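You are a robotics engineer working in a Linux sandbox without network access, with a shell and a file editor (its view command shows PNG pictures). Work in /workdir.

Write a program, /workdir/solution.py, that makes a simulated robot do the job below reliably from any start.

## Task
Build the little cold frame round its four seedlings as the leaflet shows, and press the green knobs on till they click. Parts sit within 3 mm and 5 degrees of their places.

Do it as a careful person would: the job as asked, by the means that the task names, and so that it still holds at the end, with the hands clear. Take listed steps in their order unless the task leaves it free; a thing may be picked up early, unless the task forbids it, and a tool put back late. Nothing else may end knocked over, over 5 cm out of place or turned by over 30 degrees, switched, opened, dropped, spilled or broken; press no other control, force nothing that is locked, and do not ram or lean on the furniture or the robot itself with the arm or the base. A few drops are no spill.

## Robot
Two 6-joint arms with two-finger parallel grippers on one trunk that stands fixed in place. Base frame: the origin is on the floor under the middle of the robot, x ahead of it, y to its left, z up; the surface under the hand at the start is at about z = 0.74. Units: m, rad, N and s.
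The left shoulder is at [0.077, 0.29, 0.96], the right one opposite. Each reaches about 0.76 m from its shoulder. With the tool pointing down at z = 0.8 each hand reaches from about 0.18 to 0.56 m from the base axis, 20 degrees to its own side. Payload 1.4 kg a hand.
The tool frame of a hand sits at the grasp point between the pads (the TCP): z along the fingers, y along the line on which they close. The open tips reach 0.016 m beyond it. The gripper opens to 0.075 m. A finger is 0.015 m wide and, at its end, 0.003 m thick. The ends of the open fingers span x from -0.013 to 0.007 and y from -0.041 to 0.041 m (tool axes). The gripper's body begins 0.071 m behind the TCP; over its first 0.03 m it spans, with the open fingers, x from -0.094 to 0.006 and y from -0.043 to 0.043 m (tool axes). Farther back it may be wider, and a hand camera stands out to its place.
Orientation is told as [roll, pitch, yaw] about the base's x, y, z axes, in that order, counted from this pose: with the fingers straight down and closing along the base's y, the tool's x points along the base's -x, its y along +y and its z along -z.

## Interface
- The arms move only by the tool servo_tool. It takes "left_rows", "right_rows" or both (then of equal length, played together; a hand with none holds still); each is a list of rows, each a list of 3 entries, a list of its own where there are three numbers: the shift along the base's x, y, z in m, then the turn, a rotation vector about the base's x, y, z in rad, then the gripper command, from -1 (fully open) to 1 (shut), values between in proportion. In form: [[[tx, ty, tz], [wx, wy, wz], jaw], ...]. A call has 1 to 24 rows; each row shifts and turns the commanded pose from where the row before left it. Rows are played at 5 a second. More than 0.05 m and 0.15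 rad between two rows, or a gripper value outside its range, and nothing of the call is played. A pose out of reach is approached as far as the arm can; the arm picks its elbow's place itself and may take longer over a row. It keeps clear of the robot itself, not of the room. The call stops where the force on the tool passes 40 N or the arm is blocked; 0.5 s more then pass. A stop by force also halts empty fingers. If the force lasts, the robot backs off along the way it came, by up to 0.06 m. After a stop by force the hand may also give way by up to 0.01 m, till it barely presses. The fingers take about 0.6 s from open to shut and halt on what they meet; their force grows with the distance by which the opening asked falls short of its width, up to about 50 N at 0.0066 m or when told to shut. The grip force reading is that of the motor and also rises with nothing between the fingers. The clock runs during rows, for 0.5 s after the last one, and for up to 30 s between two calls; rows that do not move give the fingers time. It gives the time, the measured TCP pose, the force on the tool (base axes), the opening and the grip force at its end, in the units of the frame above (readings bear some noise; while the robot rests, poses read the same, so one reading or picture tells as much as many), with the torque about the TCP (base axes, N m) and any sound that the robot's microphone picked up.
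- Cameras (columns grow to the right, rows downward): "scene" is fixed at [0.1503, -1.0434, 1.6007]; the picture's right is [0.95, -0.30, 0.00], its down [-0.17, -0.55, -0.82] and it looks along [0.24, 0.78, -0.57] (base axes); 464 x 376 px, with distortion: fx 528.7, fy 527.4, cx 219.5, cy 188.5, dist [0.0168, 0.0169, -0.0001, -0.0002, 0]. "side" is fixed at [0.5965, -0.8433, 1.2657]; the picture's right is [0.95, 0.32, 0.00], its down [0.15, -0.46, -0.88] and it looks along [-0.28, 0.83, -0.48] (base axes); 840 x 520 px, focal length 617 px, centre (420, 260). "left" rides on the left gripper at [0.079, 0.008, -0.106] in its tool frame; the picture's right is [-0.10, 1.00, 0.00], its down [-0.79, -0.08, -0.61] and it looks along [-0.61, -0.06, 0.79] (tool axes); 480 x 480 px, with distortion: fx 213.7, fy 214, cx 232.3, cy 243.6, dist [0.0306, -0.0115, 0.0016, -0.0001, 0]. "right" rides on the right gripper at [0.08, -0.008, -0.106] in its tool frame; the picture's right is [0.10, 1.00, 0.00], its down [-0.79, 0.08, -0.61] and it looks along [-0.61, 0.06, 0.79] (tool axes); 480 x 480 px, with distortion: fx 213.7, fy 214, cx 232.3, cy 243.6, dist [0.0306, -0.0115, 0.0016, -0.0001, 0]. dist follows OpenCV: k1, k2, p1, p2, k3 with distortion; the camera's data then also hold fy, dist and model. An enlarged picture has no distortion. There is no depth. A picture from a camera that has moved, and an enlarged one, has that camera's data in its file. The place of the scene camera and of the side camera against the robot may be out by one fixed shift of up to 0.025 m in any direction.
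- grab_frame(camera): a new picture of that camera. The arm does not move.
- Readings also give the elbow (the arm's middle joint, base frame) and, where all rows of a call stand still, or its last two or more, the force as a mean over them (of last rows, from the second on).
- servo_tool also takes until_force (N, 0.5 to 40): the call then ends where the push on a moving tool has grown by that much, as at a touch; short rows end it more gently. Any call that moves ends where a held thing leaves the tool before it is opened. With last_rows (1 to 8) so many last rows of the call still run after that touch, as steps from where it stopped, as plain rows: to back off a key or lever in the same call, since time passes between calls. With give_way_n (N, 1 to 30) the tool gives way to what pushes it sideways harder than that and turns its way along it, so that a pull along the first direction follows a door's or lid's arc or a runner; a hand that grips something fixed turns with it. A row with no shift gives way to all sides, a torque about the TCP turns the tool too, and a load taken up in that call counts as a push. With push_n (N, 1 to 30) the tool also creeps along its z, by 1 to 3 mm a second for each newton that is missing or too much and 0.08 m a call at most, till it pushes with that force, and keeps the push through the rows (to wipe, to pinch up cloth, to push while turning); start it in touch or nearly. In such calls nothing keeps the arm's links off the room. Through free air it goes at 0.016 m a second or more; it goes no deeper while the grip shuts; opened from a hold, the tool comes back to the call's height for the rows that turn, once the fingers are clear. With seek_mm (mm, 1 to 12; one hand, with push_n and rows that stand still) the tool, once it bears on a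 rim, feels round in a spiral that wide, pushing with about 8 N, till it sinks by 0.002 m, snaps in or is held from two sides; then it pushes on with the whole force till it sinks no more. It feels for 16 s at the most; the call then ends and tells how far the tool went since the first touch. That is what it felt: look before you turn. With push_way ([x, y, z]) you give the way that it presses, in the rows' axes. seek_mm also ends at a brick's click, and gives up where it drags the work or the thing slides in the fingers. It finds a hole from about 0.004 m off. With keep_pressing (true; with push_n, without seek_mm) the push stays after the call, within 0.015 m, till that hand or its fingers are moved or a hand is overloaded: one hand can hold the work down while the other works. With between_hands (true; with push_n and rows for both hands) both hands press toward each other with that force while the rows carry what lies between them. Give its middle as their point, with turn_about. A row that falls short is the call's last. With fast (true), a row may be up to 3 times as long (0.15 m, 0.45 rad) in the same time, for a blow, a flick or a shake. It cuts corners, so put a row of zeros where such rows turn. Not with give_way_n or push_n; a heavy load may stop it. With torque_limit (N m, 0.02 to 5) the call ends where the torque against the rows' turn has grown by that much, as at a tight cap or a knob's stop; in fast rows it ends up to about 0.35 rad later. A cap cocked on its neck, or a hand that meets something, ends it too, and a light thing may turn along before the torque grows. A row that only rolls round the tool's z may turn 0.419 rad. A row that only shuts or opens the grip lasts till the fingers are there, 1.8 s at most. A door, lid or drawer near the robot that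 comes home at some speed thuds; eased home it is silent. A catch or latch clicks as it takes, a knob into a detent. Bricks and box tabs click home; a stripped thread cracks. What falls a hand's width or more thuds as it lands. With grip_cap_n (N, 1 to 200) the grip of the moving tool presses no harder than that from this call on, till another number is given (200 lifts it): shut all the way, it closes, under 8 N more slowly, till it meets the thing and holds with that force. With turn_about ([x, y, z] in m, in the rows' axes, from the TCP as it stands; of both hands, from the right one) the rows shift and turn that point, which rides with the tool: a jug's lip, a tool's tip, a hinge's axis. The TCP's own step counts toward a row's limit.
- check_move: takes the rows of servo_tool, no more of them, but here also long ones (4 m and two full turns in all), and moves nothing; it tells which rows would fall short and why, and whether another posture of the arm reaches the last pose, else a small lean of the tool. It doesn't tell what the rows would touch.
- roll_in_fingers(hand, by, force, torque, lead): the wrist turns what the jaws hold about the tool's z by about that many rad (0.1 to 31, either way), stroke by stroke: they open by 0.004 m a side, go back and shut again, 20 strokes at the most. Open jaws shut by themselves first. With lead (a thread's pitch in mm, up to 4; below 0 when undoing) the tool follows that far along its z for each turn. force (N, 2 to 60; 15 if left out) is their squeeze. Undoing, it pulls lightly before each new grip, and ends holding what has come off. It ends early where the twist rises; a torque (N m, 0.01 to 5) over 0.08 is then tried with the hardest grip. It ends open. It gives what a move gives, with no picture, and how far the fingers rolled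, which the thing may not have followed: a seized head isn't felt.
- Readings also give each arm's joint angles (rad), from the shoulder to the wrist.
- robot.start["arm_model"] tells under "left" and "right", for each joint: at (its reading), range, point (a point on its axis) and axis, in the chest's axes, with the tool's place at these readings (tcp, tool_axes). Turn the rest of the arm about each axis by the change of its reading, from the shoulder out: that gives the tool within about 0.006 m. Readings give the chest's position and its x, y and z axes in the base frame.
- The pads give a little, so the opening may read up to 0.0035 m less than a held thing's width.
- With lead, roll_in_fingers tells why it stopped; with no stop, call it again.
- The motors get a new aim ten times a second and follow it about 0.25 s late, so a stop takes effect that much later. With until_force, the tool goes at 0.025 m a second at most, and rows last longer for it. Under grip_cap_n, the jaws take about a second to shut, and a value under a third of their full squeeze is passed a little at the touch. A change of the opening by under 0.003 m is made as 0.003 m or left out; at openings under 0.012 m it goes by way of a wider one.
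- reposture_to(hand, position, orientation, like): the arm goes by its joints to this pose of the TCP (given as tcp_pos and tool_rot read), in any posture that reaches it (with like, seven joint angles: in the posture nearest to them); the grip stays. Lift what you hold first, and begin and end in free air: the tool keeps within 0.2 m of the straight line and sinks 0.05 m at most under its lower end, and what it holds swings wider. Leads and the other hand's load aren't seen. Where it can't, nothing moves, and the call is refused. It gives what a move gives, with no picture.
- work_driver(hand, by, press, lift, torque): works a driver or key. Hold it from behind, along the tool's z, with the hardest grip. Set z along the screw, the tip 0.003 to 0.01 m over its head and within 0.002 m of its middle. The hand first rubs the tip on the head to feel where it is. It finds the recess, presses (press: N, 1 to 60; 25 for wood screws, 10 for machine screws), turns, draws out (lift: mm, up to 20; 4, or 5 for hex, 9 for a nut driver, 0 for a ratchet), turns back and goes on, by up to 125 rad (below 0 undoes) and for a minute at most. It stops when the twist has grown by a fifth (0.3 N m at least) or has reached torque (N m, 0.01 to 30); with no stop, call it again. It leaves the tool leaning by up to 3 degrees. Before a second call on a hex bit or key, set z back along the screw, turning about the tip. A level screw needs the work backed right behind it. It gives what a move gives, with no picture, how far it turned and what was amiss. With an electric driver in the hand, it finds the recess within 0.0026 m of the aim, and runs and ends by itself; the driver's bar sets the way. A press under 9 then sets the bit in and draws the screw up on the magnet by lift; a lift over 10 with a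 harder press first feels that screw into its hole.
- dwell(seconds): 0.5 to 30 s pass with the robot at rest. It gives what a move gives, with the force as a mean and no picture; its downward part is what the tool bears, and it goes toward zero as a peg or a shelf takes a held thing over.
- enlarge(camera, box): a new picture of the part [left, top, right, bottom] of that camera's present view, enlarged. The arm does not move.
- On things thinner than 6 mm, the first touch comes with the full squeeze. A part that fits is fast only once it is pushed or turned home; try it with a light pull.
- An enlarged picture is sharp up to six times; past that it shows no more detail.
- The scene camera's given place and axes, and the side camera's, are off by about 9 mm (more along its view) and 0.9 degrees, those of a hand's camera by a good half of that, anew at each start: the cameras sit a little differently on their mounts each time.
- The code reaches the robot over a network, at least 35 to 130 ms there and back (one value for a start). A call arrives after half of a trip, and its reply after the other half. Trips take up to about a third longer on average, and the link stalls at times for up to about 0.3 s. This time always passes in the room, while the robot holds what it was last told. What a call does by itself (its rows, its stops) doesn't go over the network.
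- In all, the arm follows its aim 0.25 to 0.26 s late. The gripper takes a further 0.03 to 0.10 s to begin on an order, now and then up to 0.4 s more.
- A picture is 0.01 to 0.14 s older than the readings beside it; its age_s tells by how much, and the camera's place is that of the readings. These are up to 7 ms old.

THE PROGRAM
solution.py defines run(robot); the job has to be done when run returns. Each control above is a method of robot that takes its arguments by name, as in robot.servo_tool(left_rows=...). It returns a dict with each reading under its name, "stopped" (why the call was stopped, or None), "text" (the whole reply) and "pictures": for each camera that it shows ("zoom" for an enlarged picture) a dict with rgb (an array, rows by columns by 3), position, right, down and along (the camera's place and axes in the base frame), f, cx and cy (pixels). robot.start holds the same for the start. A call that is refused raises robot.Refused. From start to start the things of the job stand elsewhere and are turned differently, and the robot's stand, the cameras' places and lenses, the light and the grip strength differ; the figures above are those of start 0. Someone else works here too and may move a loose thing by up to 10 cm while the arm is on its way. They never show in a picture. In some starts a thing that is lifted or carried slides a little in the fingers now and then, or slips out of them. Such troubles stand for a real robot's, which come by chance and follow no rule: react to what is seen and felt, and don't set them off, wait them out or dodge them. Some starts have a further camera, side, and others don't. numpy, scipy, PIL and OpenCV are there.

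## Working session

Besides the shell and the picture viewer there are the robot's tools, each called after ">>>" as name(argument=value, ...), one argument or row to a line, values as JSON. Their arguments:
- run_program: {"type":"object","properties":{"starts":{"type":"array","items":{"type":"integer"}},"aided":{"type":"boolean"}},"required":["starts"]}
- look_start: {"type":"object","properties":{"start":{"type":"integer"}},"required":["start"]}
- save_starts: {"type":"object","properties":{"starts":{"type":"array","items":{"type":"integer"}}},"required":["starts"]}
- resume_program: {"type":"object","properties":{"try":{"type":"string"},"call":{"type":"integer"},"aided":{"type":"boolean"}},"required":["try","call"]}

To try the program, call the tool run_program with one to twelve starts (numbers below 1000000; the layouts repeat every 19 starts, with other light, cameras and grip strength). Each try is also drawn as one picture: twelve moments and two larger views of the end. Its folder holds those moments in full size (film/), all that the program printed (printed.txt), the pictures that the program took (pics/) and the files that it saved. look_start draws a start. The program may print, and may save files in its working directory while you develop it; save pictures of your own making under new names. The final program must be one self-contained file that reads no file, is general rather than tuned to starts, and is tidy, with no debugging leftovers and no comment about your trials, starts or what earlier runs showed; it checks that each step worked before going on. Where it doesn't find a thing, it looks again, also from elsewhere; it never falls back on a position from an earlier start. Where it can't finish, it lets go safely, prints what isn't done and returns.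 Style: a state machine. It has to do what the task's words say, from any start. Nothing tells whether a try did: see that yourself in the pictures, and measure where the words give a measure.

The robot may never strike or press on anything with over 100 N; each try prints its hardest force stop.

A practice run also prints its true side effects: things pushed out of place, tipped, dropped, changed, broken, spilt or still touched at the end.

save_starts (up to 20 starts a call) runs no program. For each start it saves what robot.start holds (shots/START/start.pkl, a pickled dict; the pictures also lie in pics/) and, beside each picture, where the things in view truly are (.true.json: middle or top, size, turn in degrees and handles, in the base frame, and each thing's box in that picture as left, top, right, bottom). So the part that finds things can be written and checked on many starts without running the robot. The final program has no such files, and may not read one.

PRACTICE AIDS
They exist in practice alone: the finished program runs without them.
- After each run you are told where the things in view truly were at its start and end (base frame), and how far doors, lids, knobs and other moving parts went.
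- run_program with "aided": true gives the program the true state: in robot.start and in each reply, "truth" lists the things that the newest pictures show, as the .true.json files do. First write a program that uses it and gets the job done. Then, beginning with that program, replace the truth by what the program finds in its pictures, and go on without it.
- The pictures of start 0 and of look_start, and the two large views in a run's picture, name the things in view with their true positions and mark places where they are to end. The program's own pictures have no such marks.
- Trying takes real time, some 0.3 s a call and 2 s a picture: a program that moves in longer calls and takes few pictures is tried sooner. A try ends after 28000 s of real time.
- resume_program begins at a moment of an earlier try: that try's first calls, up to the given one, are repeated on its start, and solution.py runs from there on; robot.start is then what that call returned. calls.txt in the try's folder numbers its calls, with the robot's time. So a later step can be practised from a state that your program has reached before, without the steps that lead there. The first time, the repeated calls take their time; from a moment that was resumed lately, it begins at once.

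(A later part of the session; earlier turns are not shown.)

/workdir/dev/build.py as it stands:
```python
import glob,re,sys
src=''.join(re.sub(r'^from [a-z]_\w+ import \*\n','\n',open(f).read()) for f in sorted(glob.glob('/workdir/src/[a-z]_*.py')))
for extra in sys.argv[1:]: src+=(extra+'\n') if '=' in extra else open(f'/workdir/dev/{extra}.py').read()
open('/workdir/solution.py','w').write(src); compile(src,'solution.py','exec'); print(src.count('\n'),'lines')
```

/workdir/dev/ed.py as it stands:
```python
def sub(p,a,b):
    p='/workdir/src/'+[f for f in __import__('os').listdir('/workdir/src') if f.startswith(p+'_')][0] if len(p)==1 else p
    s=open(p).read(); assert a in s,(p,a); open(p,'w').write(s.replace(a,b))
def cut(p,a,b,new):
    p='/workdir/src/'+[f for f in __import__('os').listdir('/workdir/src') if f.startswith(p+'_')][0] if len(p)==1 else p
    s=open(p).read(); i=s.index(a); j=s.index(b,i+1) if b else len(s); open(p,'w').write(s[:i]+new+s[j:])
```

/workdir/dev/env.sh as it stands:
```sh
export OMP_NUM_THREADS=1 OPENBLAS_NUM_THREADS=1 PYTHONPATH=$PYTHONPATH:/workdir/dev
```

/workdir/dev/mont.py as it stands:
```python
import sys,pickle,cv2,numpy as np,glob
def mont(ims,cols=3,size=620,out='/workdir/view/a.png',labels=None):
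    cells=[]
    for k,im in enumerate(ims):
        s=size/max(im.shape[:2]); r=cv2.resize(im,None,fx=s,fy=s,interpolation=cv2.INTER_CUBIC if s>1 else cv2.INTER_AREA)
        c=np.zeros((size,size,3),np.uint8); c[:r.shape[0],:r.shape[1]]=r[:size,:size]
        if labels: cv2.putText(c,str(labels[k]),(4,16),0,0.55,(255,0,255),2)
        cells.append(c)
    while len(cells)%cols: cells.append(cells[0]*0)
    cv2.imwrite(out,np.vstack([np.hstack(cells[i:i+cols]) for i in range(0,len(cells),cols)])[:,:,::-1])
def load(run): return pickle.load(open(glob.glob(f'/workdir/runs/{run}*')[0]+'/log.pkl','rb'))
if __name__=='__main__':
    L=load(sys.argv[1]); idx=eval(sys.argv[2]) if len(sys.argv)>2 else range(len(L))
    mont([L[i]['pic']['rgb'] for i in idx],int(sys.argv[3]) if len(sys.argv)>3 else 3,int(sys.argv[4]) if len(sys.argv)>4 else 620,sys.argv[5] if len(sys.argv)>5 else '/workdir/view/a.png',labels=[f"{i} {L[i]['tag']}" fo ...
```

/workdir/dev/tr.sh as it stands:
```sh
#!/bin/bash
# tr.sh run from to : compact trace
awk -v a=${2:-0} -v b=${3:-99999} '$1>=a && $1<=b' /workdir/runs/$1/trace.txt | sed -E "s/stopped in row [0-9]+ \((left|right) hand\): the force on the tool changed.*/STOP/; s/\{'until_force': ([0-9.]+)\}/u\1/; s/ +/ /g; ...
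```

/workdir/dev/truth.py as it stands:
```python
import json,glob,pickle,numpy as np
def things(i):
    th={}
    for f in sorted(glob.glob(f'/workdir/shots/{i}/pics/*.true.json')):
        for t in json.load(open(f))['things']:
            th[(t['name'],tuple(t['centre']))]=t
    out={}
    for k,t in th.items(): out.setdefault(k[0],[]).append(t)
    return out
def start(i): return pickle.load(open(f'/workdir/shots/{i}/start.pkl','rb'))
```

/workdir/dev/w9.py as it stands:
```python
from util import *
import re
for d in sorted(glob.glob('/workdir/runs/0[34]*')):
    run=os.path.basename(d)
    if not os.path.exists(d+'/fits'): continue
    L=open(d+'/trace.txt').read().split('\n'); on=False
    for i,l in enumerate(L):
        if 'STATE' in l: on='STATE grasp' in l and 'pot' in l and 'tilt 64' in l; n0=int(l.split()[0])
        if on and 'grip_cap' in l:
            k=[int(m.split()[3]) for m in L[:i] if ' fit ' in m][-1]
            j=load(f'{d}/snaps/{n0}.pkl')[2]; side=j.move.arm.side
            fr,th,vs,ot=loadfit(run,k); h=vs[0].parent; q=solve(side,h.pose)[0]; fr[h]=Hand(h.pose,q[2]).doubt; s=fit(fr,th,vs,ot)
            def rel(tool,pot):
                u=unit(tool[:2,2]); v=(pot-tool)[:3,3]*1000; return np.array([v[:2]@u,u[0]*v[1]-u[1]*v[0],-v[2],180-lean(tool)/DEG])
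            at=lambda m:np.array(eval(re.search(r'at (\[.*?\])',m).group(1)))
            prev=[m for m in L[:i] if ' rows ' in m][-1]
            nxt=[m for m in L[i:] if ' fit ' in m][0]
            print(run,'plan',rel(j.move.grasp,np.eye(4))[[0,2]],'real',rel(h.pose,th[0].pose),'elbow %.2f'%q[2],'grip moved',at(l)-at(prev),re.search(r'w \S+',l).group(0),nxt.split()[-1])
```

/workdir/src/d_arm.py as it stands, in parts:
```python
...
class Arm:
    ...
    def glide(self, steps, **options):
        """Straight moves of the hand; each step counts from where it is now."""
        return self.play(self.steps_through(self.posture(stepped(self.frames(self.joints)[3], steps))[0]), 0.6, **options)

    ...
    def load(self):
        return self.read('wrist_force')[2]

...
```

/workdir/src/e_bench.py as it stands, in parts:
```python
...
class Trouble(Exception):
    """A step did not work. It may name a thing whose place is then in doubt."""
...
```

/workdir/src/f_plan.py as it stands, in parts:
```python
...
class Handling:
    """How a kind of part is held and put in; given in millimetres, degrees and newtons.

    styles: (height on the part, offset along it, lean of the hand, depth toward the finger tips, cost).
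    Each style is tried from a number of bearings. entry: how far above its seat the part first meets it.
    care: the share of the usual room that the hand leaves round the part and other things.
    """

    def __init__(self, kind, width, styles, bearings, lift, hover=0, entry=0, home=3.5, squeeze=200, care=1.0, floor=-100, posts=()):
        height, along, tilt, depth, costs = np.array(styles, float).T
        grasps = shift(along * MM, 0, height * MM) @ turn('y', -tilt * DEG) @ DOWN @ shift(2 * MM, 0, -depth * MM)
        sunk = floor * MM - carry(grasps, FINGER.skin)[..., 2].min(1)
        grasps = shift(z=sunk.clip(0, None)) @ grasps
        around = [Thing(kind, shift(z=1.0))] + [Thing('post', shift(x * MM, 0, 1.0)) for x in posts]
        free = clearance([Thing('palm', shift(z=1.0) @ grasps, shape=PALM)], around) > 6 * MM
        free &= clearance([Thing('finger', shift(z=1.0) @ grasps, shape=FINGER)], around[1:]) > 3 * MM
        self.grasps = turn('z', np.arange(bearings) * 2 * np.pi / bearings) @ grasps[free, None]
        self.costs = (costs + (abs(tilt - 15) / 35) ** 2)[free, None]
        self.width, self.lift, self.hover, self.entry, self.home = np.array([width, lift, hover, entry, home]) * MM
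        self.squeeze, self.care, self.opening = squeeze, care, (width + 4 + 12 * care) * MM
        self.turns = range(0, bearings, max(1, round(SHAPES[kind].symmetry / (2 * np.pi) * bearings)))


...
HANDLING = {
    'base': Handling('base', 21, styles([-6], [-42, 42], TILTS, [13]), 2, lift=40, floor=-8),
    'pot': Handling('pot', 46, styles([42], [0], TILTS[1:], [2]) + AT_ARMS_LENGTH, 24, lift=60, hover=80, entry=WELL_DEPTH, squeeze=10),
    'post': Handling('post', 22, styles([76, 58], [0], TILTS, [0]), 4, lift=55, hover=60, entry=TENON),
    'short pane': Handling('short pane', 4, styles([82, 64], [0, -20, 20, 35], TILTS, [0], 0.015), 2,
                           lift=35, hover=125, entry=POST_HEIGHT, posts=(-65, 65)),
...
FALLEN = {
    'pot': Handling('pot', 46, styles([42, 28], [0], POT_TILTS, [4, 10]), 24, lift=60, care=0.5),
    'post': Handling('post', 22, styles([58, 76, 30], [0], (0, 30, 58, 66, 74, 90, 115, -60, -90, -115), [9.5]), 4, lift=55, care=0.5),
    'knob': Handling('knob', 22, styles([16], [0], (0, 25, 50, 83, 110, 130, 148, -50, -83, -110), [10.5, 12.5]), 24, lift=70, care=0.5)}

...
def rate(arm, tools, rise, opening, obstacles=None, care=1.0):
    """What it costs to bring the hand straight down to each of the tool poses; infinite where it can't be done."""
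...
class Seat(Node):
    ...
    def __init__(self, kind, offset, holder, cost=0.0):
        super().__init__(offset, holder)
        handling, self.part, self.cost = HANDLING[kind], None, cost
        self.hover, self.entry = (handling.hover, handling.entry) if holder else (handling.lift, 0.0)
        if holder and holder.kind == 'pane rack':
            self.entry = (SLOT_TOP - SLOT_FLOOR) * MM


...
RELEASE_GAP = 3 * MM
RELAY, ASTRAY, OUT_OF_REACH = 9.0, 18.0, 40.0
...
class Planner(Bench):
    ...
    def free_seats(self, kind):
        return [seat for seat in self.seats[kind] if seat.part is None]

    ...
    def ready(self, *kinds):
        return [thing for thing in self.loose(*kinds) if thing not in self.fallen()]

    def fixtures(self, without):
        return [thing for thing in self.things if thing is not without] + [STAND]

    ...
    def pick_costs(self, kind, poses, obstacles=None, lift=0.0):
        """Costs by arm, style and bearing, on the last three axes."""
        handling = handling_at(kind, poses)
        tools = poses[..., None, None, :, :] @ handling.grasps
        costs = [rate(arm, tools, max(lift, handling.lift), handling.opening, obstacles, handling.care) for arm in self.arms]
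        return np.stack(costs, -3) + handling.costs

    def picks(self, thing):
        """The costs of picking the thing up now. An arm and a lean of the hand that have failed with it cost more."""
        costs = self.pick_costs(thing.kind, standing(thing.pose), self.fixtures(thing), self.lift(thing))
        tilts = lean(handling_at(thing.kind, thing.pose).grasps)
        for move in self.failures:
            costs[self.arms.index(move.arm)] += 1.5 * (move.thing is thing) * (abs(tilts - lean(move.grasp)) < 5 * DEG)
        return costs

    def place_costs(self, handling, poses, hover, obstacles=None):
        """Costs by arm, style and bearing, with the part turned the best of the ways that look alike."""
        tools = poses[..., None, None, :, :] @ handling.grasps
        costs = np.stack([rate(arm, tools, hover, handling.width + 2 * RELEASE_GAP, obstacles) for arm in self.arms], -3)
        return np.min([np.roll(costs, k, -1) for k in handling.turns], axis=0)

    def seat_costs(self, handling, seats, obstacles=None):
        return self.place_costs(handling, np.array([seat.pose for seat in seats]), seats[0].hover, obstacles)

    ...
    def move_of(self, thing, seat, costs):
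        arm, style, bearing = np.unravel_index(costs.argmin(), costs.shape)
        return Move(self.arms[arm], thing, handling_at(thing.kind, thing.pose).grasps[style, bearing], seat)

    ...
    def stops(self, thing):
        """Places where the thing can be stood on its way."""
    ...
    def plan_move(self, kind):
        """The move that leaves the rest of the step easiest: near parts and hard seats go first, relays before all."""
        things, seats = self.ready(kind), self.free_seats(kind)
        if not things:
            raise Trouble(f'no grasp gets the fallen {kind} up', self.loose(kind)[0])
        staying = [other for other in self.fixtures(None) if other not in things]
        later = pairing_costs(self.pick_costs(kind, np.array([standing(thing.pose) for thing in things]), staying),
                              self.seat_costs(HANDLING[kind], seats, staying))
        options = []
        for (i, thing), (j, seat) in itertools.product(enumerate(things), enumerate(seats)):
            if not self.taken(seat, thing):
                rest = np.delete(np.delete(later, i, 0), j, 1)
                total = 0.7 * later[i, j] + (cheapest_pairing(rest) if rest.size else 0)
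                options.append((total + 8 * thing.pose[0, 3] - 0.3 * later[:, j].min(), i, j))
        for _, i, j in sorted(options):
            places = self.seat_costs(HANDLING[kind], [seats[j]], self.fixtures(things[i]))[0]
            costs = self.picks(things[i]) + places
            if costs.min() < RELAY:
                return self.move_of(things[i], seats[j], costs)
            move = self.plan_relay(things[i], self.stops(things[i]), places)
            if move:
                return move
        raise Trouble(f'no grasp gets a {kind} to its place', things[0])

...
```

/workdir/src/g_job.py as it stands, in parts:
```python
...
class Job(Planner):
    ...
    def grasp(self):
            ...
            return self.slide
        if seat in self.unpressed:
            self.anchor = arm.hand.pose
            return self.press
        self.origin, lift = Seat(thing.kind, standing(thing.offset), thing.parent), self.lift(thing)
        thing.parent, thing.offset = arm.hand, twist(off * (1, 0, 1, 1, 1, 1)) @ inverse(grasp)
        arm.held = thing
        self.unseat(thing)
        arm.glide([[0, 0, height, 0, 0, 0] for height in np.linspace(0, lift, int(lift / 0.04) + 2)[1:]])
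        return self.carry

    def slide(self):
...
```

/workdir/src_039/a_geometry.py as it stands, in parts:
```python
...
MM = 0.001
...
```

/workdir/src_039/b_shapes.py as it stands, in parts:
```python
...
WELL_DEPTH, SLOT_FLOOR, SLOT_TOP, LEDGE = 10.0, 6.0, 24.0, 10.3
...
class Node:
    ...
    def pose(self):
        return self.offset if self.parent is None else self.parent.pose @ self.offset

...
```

```bash
cd /workdir/dev; . ./env.sh; cat > w10.py <<'E'
from util import *
for run,n in [('049_start91',167),('049_start72',208),('049_start53',227),('049_start34',171),('049_start15',201),('043_start91',153)]:
    j=load(f'/workdir/runs/{run}/snaps/{n}.pkl')[2]
    t=j.ready('pot')[0]; t=max(j.ready('pot'),key=lambda t:t.pose[0,3])
    print(run,t.pose[:3,3]*1000)
    print(' free',j.pick_costs('pot',t.pose).min((0,2)))
    print(' pick',j.picks(t).min((0,2)))
    print(' seat',j.seat_costs(HANDLING['pot'],j.free_seats('pot')[:1],j.fixtures(t))[0].min((0,2)))
    st=j.stops(t); print(' stops',len(st),j.place_costs(HANDLING['pot'],np.array([s.pose for s in st[:150]]),st[0].hover)[:,1].min((0,2)))
    pc=j.place_costs(HANDLING['pot'],np.array([s.pose for s in st]),st[0].hover,j.fixtures(t))[:,1].min(2)
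    print(' stops obst',np.isfinite(pc).sum(0))
E
python w10.py
```

```text
049_start91 [750.6  -31.72 740.  ]
 free [ inf  inf  inf  inf  inf  inf  inf  inf 4.76 4.65 5.44 6.98 9.23]
 pick [inf inf inf inf inf inf inf inf inf inf inf inf inf]
 seat [0.18 0.12 0.1  0.1  0.12 0.2  0.38 0.85 1.27 1.19 1.07 0.97 0.97]
 stops 60 [0.1  0.1  0.1  0.1  0.09 0.09 0.09 0.1  0.1  0.1  0.1  0.1  0.1 ]
 stops obst [36 36 37 39 44 47 44 43  0  0  0  0  0]
049_start72 [750.6  -33.32 740.  ]
 free [ inf  inf  inf  inf  inf  inf  inf  inf 4.53 4.54 5.38 6.94 9.2 ]
 pick [inf inf inf inf inf inf inf inf inf inf inf inf inf]
 seat [0.18 0.12 0.1  0.1  0.12 0.2  0.35 0.84 1.26 1.28 1.15 1.01 0.97]
 stops 60 [0.1  0.1  0.1  0.09 0.09 0.09 0.09 0.1  0.1  0.1  0.1  0.1  0.1 ]
 stops obst [36 35 37 39 44 47 44 44  0  0  0  0  0]
049_start53 [752.43 -30.03 740.  ]
 free [ inf  inf  inf  inf  inf  inf  inf  inf  inf 5.29 5.72 7.15 9.34]
 pick [inf inf inf inf inf inf inf inf inf inf inf inf inf]
 seat [0.18 0.12 0.1  0.1  0.12 0.2  1.17 1.16 1.31 1.31 1.2  1.09 0.98]
 stops 59 [0.1  0.1  0.1  0.1  0.09 0.09 0.09 0.1  0.1  0.1  0.1  0.1  0.1 ]
 stops obst [36 35 37 39 43 46 43 43  0  0  0  0  0]
049_start34 [753.26 -29.72 740.  ]
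 free [ inf  inf  inf  inf  inf  inf  inf  inf  inf 5.8  5.88 7.22 9.38]
 pick [inf inf inf inf inf inf inf inf inf inf inf inf inf]
 seat [0.18 0.12 0.1  0.1  0.12 0.2  0.35 0.84 1.26 1.28 1.22 1.08 0.97]
 stops 59 [0.1  0.1  0.1  0.1  0.09 0.09 0.09 0.1  0.1  0.1  0.1  0.1  0.1 ]
 stops obst [35 34 36 38 43 46 43 42  0  0  0  0  0]
049_start15 [752.35 -30.05 740.  ]
 free [ inf  inf  inf  inf  inf  inf  inf  inf  inf 5.23 5.7  7.14 9.33]
 pick [inf inf inf inf inf inf inf inf inf inf inf inf inf]
 seat [0.18 0.12 0.1  0.1  0.12 0.2  0.34 0.83 1.25 1.2  1.08 0.97 0.97]
 stops 59 [0.1  0.1  0.1  0.09 0.09 0.09 0.09 0.1  0.1  0.1  0.1  0.1  0.1 ]
 stops obst [35 35 36 37 41 45 42 42  0  0  0  0  0]
043_start91 [751.06 -28.   740.  ]
 free [ inf  inf  inf  inf  inf  inf  inf  inf  inf 5.08 5.65 7.1  9.31]
 pick [inf inf inf inf inf inf inf inf inf inf inf inf inf]
 seat [0.14 0.11 0.1  0.1  0.11 0.12 0.35 0.85 1.24 1.13 1.02 0.97 0.97]
 stops 49 [0.1  0.1  0.1  0.1  0.1  0.09 0.09 0.1  0.1  0.1  0.1  0.1  0.1 ]
 stops obst [25 25 26 28 32 36 33 32  0  0  0  0  0]
```

```bash
cd /workdir/dev; W=170 bash tr.sh 049_start110 60 84
```

```text
61 fit 2 check_rack post rack [0.8] post 1.2/0.5
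61 fit 3 check_rack post rack [0.79] post 0.0/0.0
61 fit 4 check_rack post [0.91] post 0.5/0.6
61 fit 5 check_rack post [0.83] post 0.4/1.1
61 fit 6 check_rack post [0.88] post 0.2/0.2
61 fit 7 check_rack post [0.84] post 0.4/0.6
63 fit 8 check_rack pane rack [0.67] pane 1.7/0.2
63 fit 9 check_rack pane rack [0.68] pane 0.0/0.0
63 fit 10 check_rack short pane [0.76] short 0.4/2.2
63 fit 11 check_rack short pane [0.82] short 0.3/2.4
63 fit 12 check_rack long pane [0.75] long 0.2/2.4
63 fit 13 check_rack long pane [0.63] long 0.2/2.4
63 STATE choose
63 STATE grasp left knob [300.44 224.2 740. ] to [270. 60. 740.] tilt 0
65 fit 14 sight knob [0.8] hand 2.5/0.5 knob 2.7/0.2
66 l 4 rows u12 at [299.0, 220.4, 761.5] F [0.3, 1.1, 0.5] w 38.1 g 0.1 
67 l 1 rows u12 at [297.9, 220.6, 760.0] F [0.4, 0.4, 0.4] w 38.1 g 0.1 
68 fit 15 sight knob [0.58] hand 2.0/0.4 knob 0.3/0.0
69 l 1 rows {'grip_cap_n': 200} at [297.8, 220.6, 759.8] F [0.1, 0.5, -0.3] w 19.8 g 50.8 
70 STATE carry
71 fit 16 carry knob [0.49] knob 0.3/0.5
72 STATE insert
73 fit 17 measure knob [0.13] knob 0.7/1.1
73 off [ 0.15 -1.42 71.02] [-0.23 0.24 0.42] miss 1.4
74 l 4 rows u10 at [266.7, 54.8, 834.9] F [-0.9, 0.8, -0.3] w 0.0 g 39.7 stopped in row 1 (left hand): the held thing left the tool; the commanded p [('heard', 'thud')]
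74 TROUBLE the knob is not where it should be
74 STATE recover
75 l 1 rows {} at [266.7, 54.5, 834.9] F [-0.4, 1.1, -0.9] w 0.0 g 39.6 
75 STATE release
76 l 1 rows {} at [266.7, 54.4, 834.9] F [-1.3, 0.3, -0.6] w 28.0 g 0.0 
77 STATE verify
78 fit 18 measure knob [0.08] hand 0.9/0.1 knob 0.3/0.3
78 off [0. 0. 0.] [0. 0. 0.] miss 0.0
80 fit 19 measure knob [0.04] hand 0.8/0.1 knob 0.3/0.4
80 off [0. 0. 0.] [0. 0. 0.] miss 0.0
82 fit 20 measure knob [0.13] hand 4.1/0.4 knob 1.5/0.8
82 off [0. 0. 0.] [0. 0. 0.] miss 0.0
82 TROUBLE the knob is not where it should be
82 STATE recover
83 l 1 rows {} at [287.5, 93.5, 860.5] F [-1.2, -0.9, 0.4] w 28.0 g 0.1 
84 l 1 rows {} at [287.5, 93.2, 860.5] F [-0.7, 0.8, 0.6] w 38.1 g 0.1 
```

```bash
cd /workdir/dev; . ./env.sh; cat a3.py; RUNS=$(cd ../runs; ls -d 039_start7[6-9] 039_start8[0-3] 039_start89 043_start8[4-8] 043_start9[0-4]); echo $RUNS > /tmp/runs19; cat /tmp/runs19 | wc -w
```

```text
from util import *
import sys
# offline plan of the whole job from the survey of a real run
for run in sys.argv[1:]:
    fs=sorted(glob.glob(f'/workdir/runs/{run}/snaps/*.pkl'),key=lambda p:int(os.path.basename(p)[:-4]))
    name,n,b=next(x for x in map(load,fs) if x[0]=='grasp'); fresh=Job(type('R',(),dict(start=truth.start(0))))
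    for k,v in vars(fresh).items(): b.__dict__.setdefault(k,v)
    b.lay_out_seats(); b.shifts.clear(); out=[]; t0=time.time(); last=None
    for _ in range(40):
        kind=next((k for k in b.seats if b.free_seats(k)),None)
        if not kind: break
        if kind!=last: out.append('|'+kind[:4]); last=kind
        try:
            m=b.plan_slide(kind)
            if m and not isinstance(m.seat,Seat):
                t=m.thing.parent or m.thing; st=step_between(t.pose,m.seat.pose); b.shifts[t]+=1; home=b.home(t)
                out.append('[%s %.0f %.0f %.0f]'%(t.kind[:4],st[0]*1e3,st[1]*1e3,st[5]/DEG)); L=norm(st[:3]); tr=.1*L if t.kind=='base' else min(L,.013 if abs(st[5])<.02 else np.random.uniform(0,.011)); t.offset=stepped(t.pose,np.r_[st[:3]*(1-tr/(L+1e-9)),st[3:5],st[5]-np.clip(st[5],-.03,.03)])@shift(np.random.normal(0,.004)*(t.kind!='base')); b.ways_home[t]=inverse(t.pose)@home; continue
            m=m or b.plan_clearing() or b.plan_move(kind)
        except Trouble as e: out.append('FAIL '+str(e)); Saver(open('/tmp/fail.pkl','wb')).dump(b); break
        H=HANDLING[m.thing.kind]; tool=standing(m.thing.pose)@m.grasp
        c=rate(m.arm,tool[None],H.lift,H.width+.016,b.fixtures(m.thing))[0]
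        angles=np.array(H.turns)*2*np.pi/H.grasps.shape[1]; cs=rate(m.arm,m.seat.pose@turn('z',angles)@m.grasp,m.seat.hover,H.width+.006,b.fixtures(m.thing))
        final=m.seat in b.seats[kind]
        out.append('%s%s%.0f%s'%('' if final else 'RELAY' if m.thing.kind==kind else 'CLEAR',m.arm.name[0],180-lean(tool)/DEG,':%.1f/%.1f'%(c,cs.min()) if max(c,cs.min())>2 else ''))
        m.thing.parent,m.thing.offset=m.seat.parent,m.seat.offset
        if final: m.seat.part=m.thing
    print(run[4:],b.stray(b.all('pane rack')[0],b.all('pane rack')[0].pose),' '.join(out),'%.0fs'%(time.time()-t0),flush=True)
19
```

```bash
cd /workdir/dev; . ./env.sh; cat util.py | head -20; sed -i 's/^for run in sys.argv\[1:\]:/for run in sys.argv[1:]:\n    np.random.seed(0)/' a3.py; (timeout 560 python a3.py $(cat /tmp/runs19) > /tmp/plan_old.txt 2>&1 &) ; sleep 8; cat > /tmp/e.py <<'E'
from ed import *
sub('f',"""    care: the share of the usual room that the hand leaves round the part and other things.
""","""    spare: how much wider than the part the hand opens. care: the share of the usual room that it leaves round other things.
""")
sub('f',"""    def __init__(self, kind, width, styles, bearings, lift, hover=0, entry=0, home=3.5, squeeze=200, care=1.0, floor=-100, posts=()):
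""","""    def __init__(self, kind, width, styles, bearings, lift, hover=0, entry=0, home=3.5,
                 squeeze=200, spare=16, care=1.0, floor=-100, posts=()):
""")
sub('f',"(width + 4 + 12 * care) * MM","(width + spare) * MM")
sub('f',"""AT_ARMS_LENGTH, 24, lift=60, hover=80, entry=WELL_DEPTH, squeeze=10),""","""AT_ARMS_LENGTH, 24,
                    lift=60, hover=80, entry=WELL_DEPTH, squeeze=10, care=0.4),""")
sub('f',"24, lift=60, care=0.5)","24, lift=60, spare=10, care=0.5)")
sub('f',"4, lift=55, care=0.5)","4,\n                     lift=55, spare=10, care=0.5)")
sub('f',"24, lift=70, care=0.5)","24,\n                     lift=70, spare=10, care=0.5)")
sub('f',"""        costs = np.stack([rate(arm, tools, hover, handling.width + 2 * RELEASE_GAP, obstacles) for arm in self.arms], -3)""",
"""        costs = np.stack([rate(arm, tools, hover, handling.width + 2 * RELEASE_GAP, obstacles, handling.care) for arm in self.arms], -3)""")
sub('f',"""            places = self.seat_costs(HANDLING[kind], [seats[j]], self.fixtures(things[i]))[0]
            costs = self.picks(things[i]) + places
            if costs.min() < RELAY:
                return self.move_of(things[i], seats[j], costs)
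""","""            picks, places = self.picks(things[i]), self.seat_costs(HANDLING[kind], [seats[j]], self.fixtures(things[i]))[0]
            if (picks + places).min() < picks.min() + RELAY:
                return self.move_of(things[i], seats[j], picks + places)
""")
E
PYTHONPATH=. python /tmp/e.py; python build.py suffix; timeout 560 python a3.py $(cat /tmp/runs19) > /tmp/plan_new.txt 2>&1; sed -i 's/ [0-9]*s$//' /tmp/plan_old.txt /tmp/plan_new.txt; wc -l /tmp/plan_*.txt; diff /tmp/plan_old.txt /tmp/plan_new.txt
```

```text
import sys,time,glob,pickle; sys.path.insert(0,'/workdir/src')
import importlib,os
_last=sorted(glob.glob('/workdir/src/[a-z]_*.py'))[-1]
globals().update({k:v for k,v in vars(importlib.import_module(os.path.basename(_last)[:-3])).items() if not k.startswith('__')})
from mont import mont
import truth
exec(open('/workdir/dev/suffix.py').read())
def log(run):
    f=open(glob.glob(f'/workdir/runs/{run}')[0]+'/log.pkl','rb'); L=[]
    while True:
        try: L.append(pickle.load(f))
        except EOFError: return L
def data(run): return pickle.load(open(glob.glob(f'/workdir/runs/{run}')[0]+'/data.pkl','rb'))
def loadfit(run,k):
    fr,th,vs,ot=load(f'/workdir/runs/{run}/fits/{k:04d}.pkl')
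    for v in vs: v.rgb=v.picture['rgb'].astype(np.float32)
    return fr,th,vs,ot
def crop(view,points,size=620,things=(),others=(),pad=8):
    p=view.project(np.array(points))[0]; c=(p.min(0)+p.max(0))/2; h=np.ptp(p,axis=0).max()/2+pad; s=size/(2*h)
    M=np.array([[s,0,(h-c[0])*s],[0,s,(h-c[1])*s]]); im=cv2.warpAffine(view.picture['rgb'],M,(size,size),flags=cv2.INTER_CUBIC)
2461 lines
  17 /tmp/plan_new.txt
  18 /tmp/plan_old.txt
  35 total
16c16
< start91 [0. 0.] |pot CLEARl0 r40 r30 l40 FAIL no grasp gets a pot to its place
---
> start91 [0.5  0.86] |pot CLEARl0 r66:inf/1.0 r40 l40 r30 |post r50 l50 r40 r20 |shor [pane -28 2 -25] l20 l20 |long l20 l30 |fram l20 |knob l20 l20 l20 l0 |lid l20 l20
18d17
< start93 [0.04 0.86] |pot [base -28 -2 9] CLEARl0 CLEARr20 r30 r30 l50 r20 |post RELAYr40 r20 RELAYr40 l50 r60 r40 |shor [pane 0 0 25] l40 l20 |long l40 l30 |fram l20 |knob l20 r40 l0 r20 |lid l40 r40
```

```bash
cd /workdir/dev; . ./env.sh; python w10.py | grep -E "^0|pick"; rm -rf ../runs/049_*/fits ../runs/049_*/pics; python build.py suffix "STOP_AFTER=['pot']" "SETBACKS=3"
```

```text
049_start91 [750.6  -31.72 740.  ]
 pick [  inf   inf   inf   inf   inf   inf   inf   inf  9.57  9.46 10.25 11.79 14.04]
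049_start72 [750.6  -33.32 740.  ]
 pick [  inf   inf   inf   inf   inf   inf   inf   inf  9.34  9.35 10.19 11.75 14.01]
049_start53 [752.43 -30.03 740.  ]
 pick [  inf   inf   inf   inf   inf   inf   inf   inf 12.88 10.1  10.54 11.96 14.15]
049_start34 [753.26 -29.72 740.  ]
 pick [  inf   inf   inf   inf   inf   inf   inf   inf 16.13 10.61 10.69 12.03 14.19]
049_start15 [752.35 -30.05 740.  ]
 pick [  inf   inf   inf   inf   inf   inf   inf   inf 12.33 10.04 10.51 11.95 14.14]
043_start91 [751.06 -28.   740.  ]
 pick [  inf   inf   inf   inf   inf   inf   inf   inf 11.21  9.89 10.46 11.91 14.12]
2463 lines
```

>>> run_program(
  starts=[91,72,53,34,15],
)

```text
start 91: the program ran to its end; ended at 322 s after 227 calls; force stops 0; side effects: none; picture: runs/050_start91/film.png
truly, at the start (base frame, m): frame base middle [0.434, 0.161, 0.751], turned -83.0 degrees; potted seedling middle [0.752, -0.027, 0.776], turned -171.0 degrees; potted seedling middle [0.453, -0.103, 0.776], turned -23.0 degrees; potted seedling middle [0.427, -0.193, 0.776], turned -155.0 degrees; potted seedling middle [0.391, -0.326, 0.776], turned 97.0 degrees; corner post middle [0.543, -0.02, 0.814], turned 175.0 degrees; corner post middle [0.538, -0.076, 0.814], turned 85.0 degrees; corner post middle [0.534, -0.132, 0.814], turned 175.0 degrees; corner post middle [0.529, -0.187, 0.814], turned 85.0 degrees; short pane middle [0.496, 0.446, 0.791], turned -81.0 degrees; short pane middle [0.536, 0.452, 0.791], turned -81.0 degrees; long pane middle [0.575, 0.459, 0.791], turned -81.0 degrees; long pane middle [0.615, 0.465, 0.791], turned -81.0 degrees; top frame middle [0.355, 0.484, 0.748], turned -93.0 degrees; frame lid middle [0.317, -0.03, 0.755],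 turned -91.0 degrees; frame lid middle [0.302, -0.171, 0.755], turned -82.0 degrees
truly, at the end (base frame, m): frame base middle [0.434, 0.161, 0.751], turned -83.0 degrees; potted seedling middle [0.399, 0.2, 0.788], turned -137.0 degrees; potted seedling middle [0.458, 0.205, 0.788], turned -61.0 degrees; potted seedling middle [0.41, 0.115, 0.788], turned -104.0 degrees; potted seedling middle [0.469, 0.123, 0.788], turned 89.0 degrees; corner post middle [0.543, -0.02, 0.814], turned 175.0 degrees; corner post middle [0.538, -0.076, 0.814], turned 85.0 degrees; corner post middle [0.534, -0.132, 0.814], turned 175.0 degrees; corner post middle [0.529, -0.187, 0.814], turned 85.0 degrees; short pane middle [0.496, 0.446, 0.791], turned -81.0 degrees; short pane middle [0.536, 0.452, 0.791], turned -81.0 degrees; long pane middle [0.575, 0.459, 0.791], turned -81.0 degrees; long pane middle [0.615, 0.465, 0.791], turned -81.0 degrees; top frame middle [0.355, 0.484, 0.748], turned -93.0 degrees; frame lid middle [0.317, -0.03, 0.755], turned -91.0 degrees; frame lid middle [0.302, -0.171, 0.755], turned -82.0 degrees
done {'pot': 4, 'post': 0, 'short pane': 0, 'long pane': 0, 'frame': 0, 'knob': 0, 'lid': 0} real 310 cpu 52

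start 72: the program ran to its end; ended at 321 s after 255 calls; force stops 0; side effects: none; picture: runs/050_start72/film.png
truly, at the start (base frame, m): frame base middle [0.434, 0.161, 0.751], turned -83.0 degrees; potted seedling middle [0.752, -0.027, 0.776], turned -171.0 degrees; potted seedling middle [0.453, -0.103, 0.776], turned -23.0 degrees; potted seedling middle [0.427, -0.193, 0.776], turned -155.0 degrees; potted seedling middle [0.391, -0.326, 0.776], turned 97.0 degrees; corner post middle [0.543, -0.02, 0.814], turned 175.0 degrees; corner post middle [0.538, -0.076, 0.814], turned 85.0 degrees; corner post middle [0.534, -0.132, 0.814], turned 175.0 degrees; corner post middle [0.529, -0.187, 0.814], turned 85.0 degrees; short pane middle [0.496, 0.446, 0.791], turned -81.0 degrees; short pane middle [0.536, 0.452, 0.791], turned -81.0 degrees; long pane middle [0.575, 0.459, 0.791], turned -81.0 degrees; long pane middle [0.615, 0.465, 0.791], turned -81.0 degrees; top frame middle [0.355, 0.484, 0.748], turned -93.0 degrees; frame lid middle [0.317, -0.03, 0.755], turned -91.0 degrees; frame lid middle [0.302, -0.171, 0.755], turned -82.0 degrees
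truly, at the end (base frame, m): frame base middle [0.434, 0.161, 0.751], turned -83.0 degrees; potted seedling middle [0.398, 0.2, 0.788], turned -135.0 degrees; potted seedling middle [0.457, 0.206, 0.788], turned -61.0 degrees; potted seedling middle [0.408, 0.116, 0.788], turned -89.0 degrees; potted seedling middle [0.469, 0.124, 0.788], turned 89.0 degrees; corner post middle [0.543, -0.02, 0.814], turned 175.0 degrees; corner post middle [0.538, -0.076, 0.814], turned 85.0 degrees; corner post middle [0.534, -0.132, 0.814], turned 175.0 degrees; corner post middle [0.529, -0.187, 0.814], turned 85.0 degrees; short pane middle [0.496, 0.446, 0.791], turned -81.0 degrees; short pane middle [0.536, 0.452, 0.791], turned -81.0 degrees; long pane middle [0.575, 0.459, 0.791], turned -81.0 degrees; long pane middle [0.615, 0.465, 0.791], turned -81.0 degrees; top frame middle [0.355, 0.484, 0.748], turned -93.0 degrees; frame lid middle [0.317, -0.03, 0.755], turned -91.0 degrees; frame lid middle [0.302, -0.171, 0.755], turned -82.0 degrees
done {'pot': 4, 'post': 0, 'short pane': 0, 'long pane': 0, 'frame': 0, 'knob': 0, 'lid': 0} real 308 cpu 51

start 53: the program ran to its end; ended at 363 s after 259 calls; force stops 0; side effects: none; picture: runs/050_start53/film.png
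truly, at the start (base frame, m): frame base middle [0.434, 0.161, 0.751], turned -83.0 degrees; potted seedling middle [0.752, -0.027, 0.776], turned -171.0 degrees; potted seedling middle [0.453, -0.103, 0.776], turned -23.0 degrees; potted seedling middle [0.427, -0.193, 0.776], turned -155.0 degrees; potted seedling middle [0.391, -0.326, 0.776], turned 97.0 degrees; corner post middle [0.543, -0.02, 0.814], turned 175.0 degrees; corner post middle [0.538, -0.076, 0.814], turned 85.0 degrees; corner post middle [0.534, -0.132, 0.814], turned 175.0 degrees; corner post middle [0.529, -0.187, 0.814], turned 85.0 degrees; short pane middle [0.496, 0.446, 0.791], turned -81.0 degrees; short pane middle [0.536, 0.452, 0.791], turned -81.0 degrees; long pane middle [0.575, 0.459, 0.791], turned -81.0 degrees; long pane middle [0.615, 0.465, 0.791], turned -81.0 degrees; top frame middle [0.355, 0.484, 0.748], turned -93.0 degrees; frame lid middle [0.317, -0.03, 0.755], turned -91.0 degrees; frame lid middle [0.302, -0.171, 0.755], turned -82.0 degrees
truly, at the end (base frame, m): frame base middle [0.434, 0.161, 0.751], turned -83.0 degrees; potted seedling middle [0.4, 0.2, 0.788], turned -141.0 degrees; potted seedling middle [0.457, 0.206, 0.788], turned 77.0 degrees; potted seedling middle [0.409, 0.115, 0.788], turned -89.0 degrees; potted seedling middle [0.469, 0.123, 0.788], turned 88.0 degrees; corner post middle [0.543, -0.02, 0.814], turned 175.0 degrees; corner post middle [0.538, -0.076, 0.814], turned 85.0 degrees; corner post middle [0.534, -0.132, 0.814], turned 175.0 degrees; corner post middle [0.529, -0.187, 0.814], turned 85.0 degrees; short pane middle [0.496, 0.446, 0.791], turned -81.0 degrees; short pane middle [0.536, 0.452, 0.791], turned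 -81.0 degrees; long pane middle [0.575, 0.459, 0.791], turned -81.0 degrees; long pane middle [0.615, 0.465, 0.791], turned -81.0 degrees; top frame middle [0.355, 0.484, 0.748], turned -93.0 degrees; frame lid middle [0.317, -0.03, 0.755], turned -91.0 degrees; frame lid middle [0.302, -0.171, 0.755], turned -82.0 degrees
160 grasp trouble: the pot is not where it should be
done {'pot': 4, 'post': 0, 'short pane': 0, 'long pane': 0, 'frame': 0, 'knob': 0, 'lid': 0} real 330 cpu 57

start 34: the program ran to its end; ended at 465 s after 319 calls; force stops 0; side effects: none; picture: runs/050_start34/film.png
truly, at the start (base frame, m): frame base middle [0.434, 0.161, 0.751], turned -83.0 degrees; potted seedling middle [0.752, -0.027, 0.776], turned -171.0 degrees; potted seedling middle [0.453, -0.103, 0.776], turned -23.0 degrees; potted seedling middle [0.427, -0.193, 0.776], turned -155.0 degrees; potted seedling middle [0.391, -0.326, 0.776], turned 97.0 degrees; corner post middle [0.543, -0.02, 0.814], turned 175.0 degrees; corner post middle [0.538, -0.076, 0.814], turned 85.0 degrees; corner post middle [0.534, -0.132, 0.814], turned 175.0 degrees; corner post middle [0.529, -0.187, 0.814], turned 85.0 degrees; short pane middle [0.496, 0.446, 0.791], turned -81.0 degrees; short pane middle [0.536, 0.452, 0.791], turned -81.0 degrees; long pane middle [0.575, 0.459, 0.791], turned -81.0 degrees; long pane middle [0.615, 0.465, 0.791], turned -81.0 degrees; top frame middle [0.355, 0.484, 0.748], turned -93.0 degrees; frame lid middle [0.317, -0.03, 0.755], turned -91.0 degrees; frame lid middle [0.302, -0.171, 0.755], turned -82.0 degrees
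truly, at the end (base frame, m): frame base middle [0.434, 0.161, 0.751], turned -83.0 degrees; potted seedling middle [0.398, 0.2, 0.788], turned -73.0 degrees; potted seedling middle [0.459, 0.205, 0.788], turned -61.0 degrees; potted seedling middle [0.408, 0.115, 0.788], turned -91.0 degrees; potted seedling middle [0.47, 0.124, 0.788], turned 89.0 degrees; corner post middle [0.543, -0.02, 0.814], turned 175.0 degrees; corner post middle [0.538, -0.076, 0.814], turned 85.0 degrees; corner post middle [0.534, -0.132, 0.814], turned 175.0 degrees; corner post middle [0.529, -0.187, 0.814], turned 85.0 degrees; short pane middle [0.496, 0.446, 0.791], turned -81.0 degrees; short pane middle [0.536, 0.452, 0.791], turned -81.0 degrees; long pane middle [0.575, 0.459, 0.791], turned -81.0 degrees; long pane middle [0.615, 0.465, 0.791], turned -81.0 degrees; top frame middle [0.355, 0.484, 0.748], turned -93.0 degrees; frame lid middle [0.317, -0.03, 0.755], turned -91.0 degrees; frame lid middle [0.302, -0.171, 0.755], turned -82.0 degrees
73 grasp trouble: the knob is not where it should be
123 carry trouble: the right arm was stopped on its way: stopped in row 16 (right hand): the held thing left the tool; the commanded pose is now the measured one
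125 carry trouble: the pot is not where it should be
done {'pot': 4, 'post': 0, 'short pane': 0, 'long pane': 0, 'frame': 0, 'knob': 0, 'lid': 0} real 437 cpu 89

start 15: the program ran to its end; ended at 416 s after 334 calls; force stops 0; side effects: none; picture: runs/050_start15/film.png
truly, at the start (base frame, m): frame base middle [0.434, 0.161, 0.751], turned -83.0 degrees; potted seedling middle [0.752, -0.027, 0.776], turned -171.0 degrees; potted seedling middle [0.453, -0.103, 0.776], turned -23.0 degrees; potted seedling middle [0.427, -0.193, 0.776], turned -155.0 degrees; potted seedling middle [0.391, -0.326, 0.776], turned 97.0 degrees; corner post middle [0.543, -0.02, 0.814], turned 175.0 degrees; corner post middle [0.538, -0.076, 0.814], turned 85.0 degrees; corner post middle [0.534, -0.132, 0.814], turned 175.0 degrees; corner post middle [0.529, -0.187, 0.814], turned 85.0 degrees; short pane middle [0.496, 0.446, 0.791], turned -81.0 degrees; short pane middle [0.536, 0.452, 0.791], turned -81.0 degrees; long pane middle [0.575, 0.459, 0.791], turned -81.0 degrees; long pane middle [0.615, 0.465, 0.791], turned -81.0 degrees; top frame middle [0.355, 0.484, 0.748], turned -93.0 degrees; frame lid middle [0.317, -0.03, 0.755], turned -91.0 degrees; frame lid middle [0.302, -0.171, 0.755], turned -82.0 degrees
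truly, at the end (base frame, m): frame base middle [0.434, 0.161, 0.751], turned -83.0 degrees; potted seedling middle [0.399, 0.199, 0.788], turned -139.0 degrees; potted seedling middle [0.459, 0.206, 0.788], turned -59.0 degrees; potted seedling middle [0.409, 0.115, 0.788], turned -89.0 degrees; potted seedling middle [0.47, 0.123, 0.788], turned 77.0 degrees; corner post middle [0.543, -0.02, 0.814], turned 175.0 degrees; corner post middle [0.538, -0.076, 0.814], turned 85.0 degrees; corner post middle [0.534, -0.132, 0.814], turned 175.0 degrees; corner post middle [0.529, -0.187, 0.814], turned 85.0 degrees; short pane middle [0.496, 0.446, 0.791], turned -81.0 degrees; short pane middle [0.536, 0.452, 0.791], turned -81.0 degrees; long pane middle [0.575, 0.459, 0.791], turned -81.0 degrees; long pane middle [0.615, 0.465, 0.791], turned -81.0 degrees; top frame middle [0.355, 0.484, 0.748], turned -93.0 degrees; frame lid middle [0.317, -0.03, 0.755], turned -91.0 degrees; frame lid middle [0.302, -0.171, 0.755], turned -82.0 degrees
137 insert trouble: the pot is not where it should be
148 verify trouble: the pot is not where it should be
done {'pot': 4, 'post': 0, 'short pane': 0, 'long pane': 0, 'frame': 0, 'knob': 0, 'lid': 0} real 391 cpu 67
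```

```bash
cd /workdir/dev; . ./env.sh; sed -i "s/0\[34\]\*/05*/; s/tilt 64/tilt 66/" w9.py; python w9.py; W=140 bash tr.sh 050_start34 108 126 | grep -v " off "; echo; W=140 bash tr.sh 050_start15 76 140 | grep -E "STATE|grip_cap|TROUB|left the|JUMP"
```

```text
050_start15 plan [12.86 45.95] real [12.64 -1.48 47.23 66.31] elbow 0.56 grip moved [ 0.4 -0.9  0.6] w 44.2 1.2/1.4
050_start34 plan [12.86 45.95] real [13.02 -0.47 46.11 66.78] elbow 0.54 grip moved [-0.1  0.1  0.6] w 44.7 0.8/1.3
050_start53 plan [12.86 45.95] real [12.34 -0.26 46.86 66.03] elbow 0.51 grip moved [ 0.8 -0.3  1.2] w 44.2 2.2/2.7
050_start72 plan [12.86 45.95] real [12.76 -0.64 45.62 66.57] elbow 0.54 grip moved [ 0.4 -0.2  1.6] w 44.6 1.4/0.2
050_start91 plan [10.86 45.95] real [10.78  0.52 45.78 66.05] elbow 0.48 grip moved [-0.1 -0.2  0.1] w 44.5 0.4/0.1
109 green [260. 315. 750.] 5.43
109 JUMP 32 examine knob [0.76] 99.7/179.7 [262.41 314.97 735.11] [-0.01 0.04 1. ]
109 fit 33 examine knob [0.76] hand 0.2/0.1 hand 0.3/0.1 knob 0.2/0.9
109 seek knob True [262.33 315. 740. ] lean 0 False
109 STATE choose
109 STATE grasp right pot [752.18 -30.02 740. ] to [399. 197. 752.] tilt 66
111 fit 34 sight pot [0.75] hand 5.7/0.6 pot 1.4/0.0
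112 r 3 rows u12 at [740.3, -20.8, 803.9] F [-2.9, -1.8, 0.7] w 61.8 g 0.0 
113 r 1 rows u12 at [741.1, -22.3, 804.6] F [-1.1, -0.8, 1.1] w 61.8 g 0.1 
114 fit 35 sight pot [0.81] hand 7.2/1.0 pot 0.2/0.0
115 r 1 rows u12 at [740.3, -22.7, 806.3] F [-1.5, -0.6, 0.7] w 61.8 g 0.1 
116 r 1 rows u12 at [742.2, -24.4, 808.9] F [4.1, 1.8, -0.5] w 61.8 g 0.0 
117 r 1 rows u12 at [740.7, -23.1, 807.7] F [4.1, 1.0, -0.1] w 61.8 g 0.0 
118 fit 36 sight pot [0.78] hand 7.6/0.4 pot 0.1/0.0
119 r 1 rows {'grip_cap_n': 10} at [740.6, -23.0, 808.3] F [1.8, 0.8, 0.3] w 44.7 g 10.5 
120 STATE carry
121 fit 37 carry pot [0.63] pot 0.8/1.3
123 r 16 rows {} at [385.0, 196.6, 903.9] F [1.1, 0.6, -1.2] w 34.8 g 0.2 stopped in row 16 (right hand): the held thing left the tool; the 
123 TROUBLE the right arm was stopped on its way: stopped in row 16 (right hand): the held thing left the tool; the commanded pose is now th
123 STATE recover
124 r 1 rows {} at [385.2, 196.6, 903.3] F [0.0, -0.4, -0.9] w 23.8 g 0.1 
125 STATE carry
125 TROUBLE the pot is not where it should be
125 STATE recover
126 r 1 rows {} at [385.2, 196.4, 903.2] F [0.3, 0.8, -0.5] w 0.0 g 39.1 

80 STATE release
82 STATE verify
83 STATE choose
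83 STATE grasp right pot [751.88 -30.28 740. ] to [398. 197. 752.] tilt 66
94 r 1 rows {'grip_cap_n': 10} at [740.4, -22.7, 809.6] F [-0.5, -0.2, 0.4] w 44.2 g 11.9 
95 STATE carry
99 STATE insert
121 STATE release
123 STATE verify
125 STATE choose
125 STATE grasp right pot [ 388.64 -328.72 740. ] to [466. 121. 752.] tilt 40
133 r 1 rows {'grip_cap_n': 10} at [389.4, -333.7, 786.1] F [-1.1, 0.9, 0.5] w 44.7 g 7.7 
134 r 4 rows {} at [390.3, -334.4, 845.3] F [-0.3, 1.4, -0.5] w 37.2 g 0.1 stopped in row 4 (right hand): the held thing left the tool; the 
134 STATE carry
137 STATE insert
137 TROUBLE the pot is not where it should be
137 STATE recover
138 STATE release
140 STATE verify
```

```bash
cd /workdir/dev; . ./env.sh; cat > /tmp/e.py <<'E'
from ed import *
sub('g',"""        arm.glide([[0, 0, height, 0, 0, 0] for height in np.linspace(0, lift, int(lift / 0.04) + 2)[1:]])
        return self.carry
""","""        stop = arm.glide([[0, 0, height, 0, 0, 0] for height in np.linspace(0, lift, int(lift / 0.04) + 2)[1:]])
        if stop:
            raise Trouble(f'the lift of the {thing.kind} was stopped: {stop}')
        return self.carry
""")
E
grep -h -B1 "STATE carry" ../runs/0[345]*/trace.txt | grep stopped | cut -c1-200
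```

```text
 641 1150.0     r 4 rows {} at [745.3, -21.6, 867.0] F [-0.2, -0.4, -1.4] w 13.1 g 0.0 stopped in row 4 (right hand): the held thing left the tool; the commanded  
 371  574.6     l 4 rows {} at [517.9, -17.2, 830.7] F [-0.6, 0.9, 0.3] w 33.6 g 0.0 stopped in row 4 (left hand): the held thing left the tool; the commanded p 
1202 1418.4     r 2 rows {} at [404.8, 152.8, 840.9] F [1.0, 2.2, -0.2] w 0.0 g 44.7 stopped in row 2 (right hand): the held thing left the tool; the commanded  
 135  205.8     r 4 rows {} at [460.3, -320.7, 841.9] F [0.6, -0.8, -0.8] w 30.9 g 0.0 stopped in row 4 (right hand): the held thing left the tool; the commanded  
 134  194.0     r 4 rows {} at [390.3, -334.4, 845.3] F [-0.3, 1.4, -0.5] w 37.2 g 0.1 stopped in row 4 (right hand): the held thing left the tool; the commanded  
```

```bash
cd /workdir/dev; . ./env.sh; PYTHONPATH=. python /tmp/e.py; rm -rf ../runs/03[0-6]_*/fits ../runs/03[0-6]_*/pics ../runs/050_*/pics; df -h /workdir | tail -1; python build.py suffix; cp -r ../src ../src_051
```

```text
/dev/vda        252G   23G   59G  29% /
2463 lines
```

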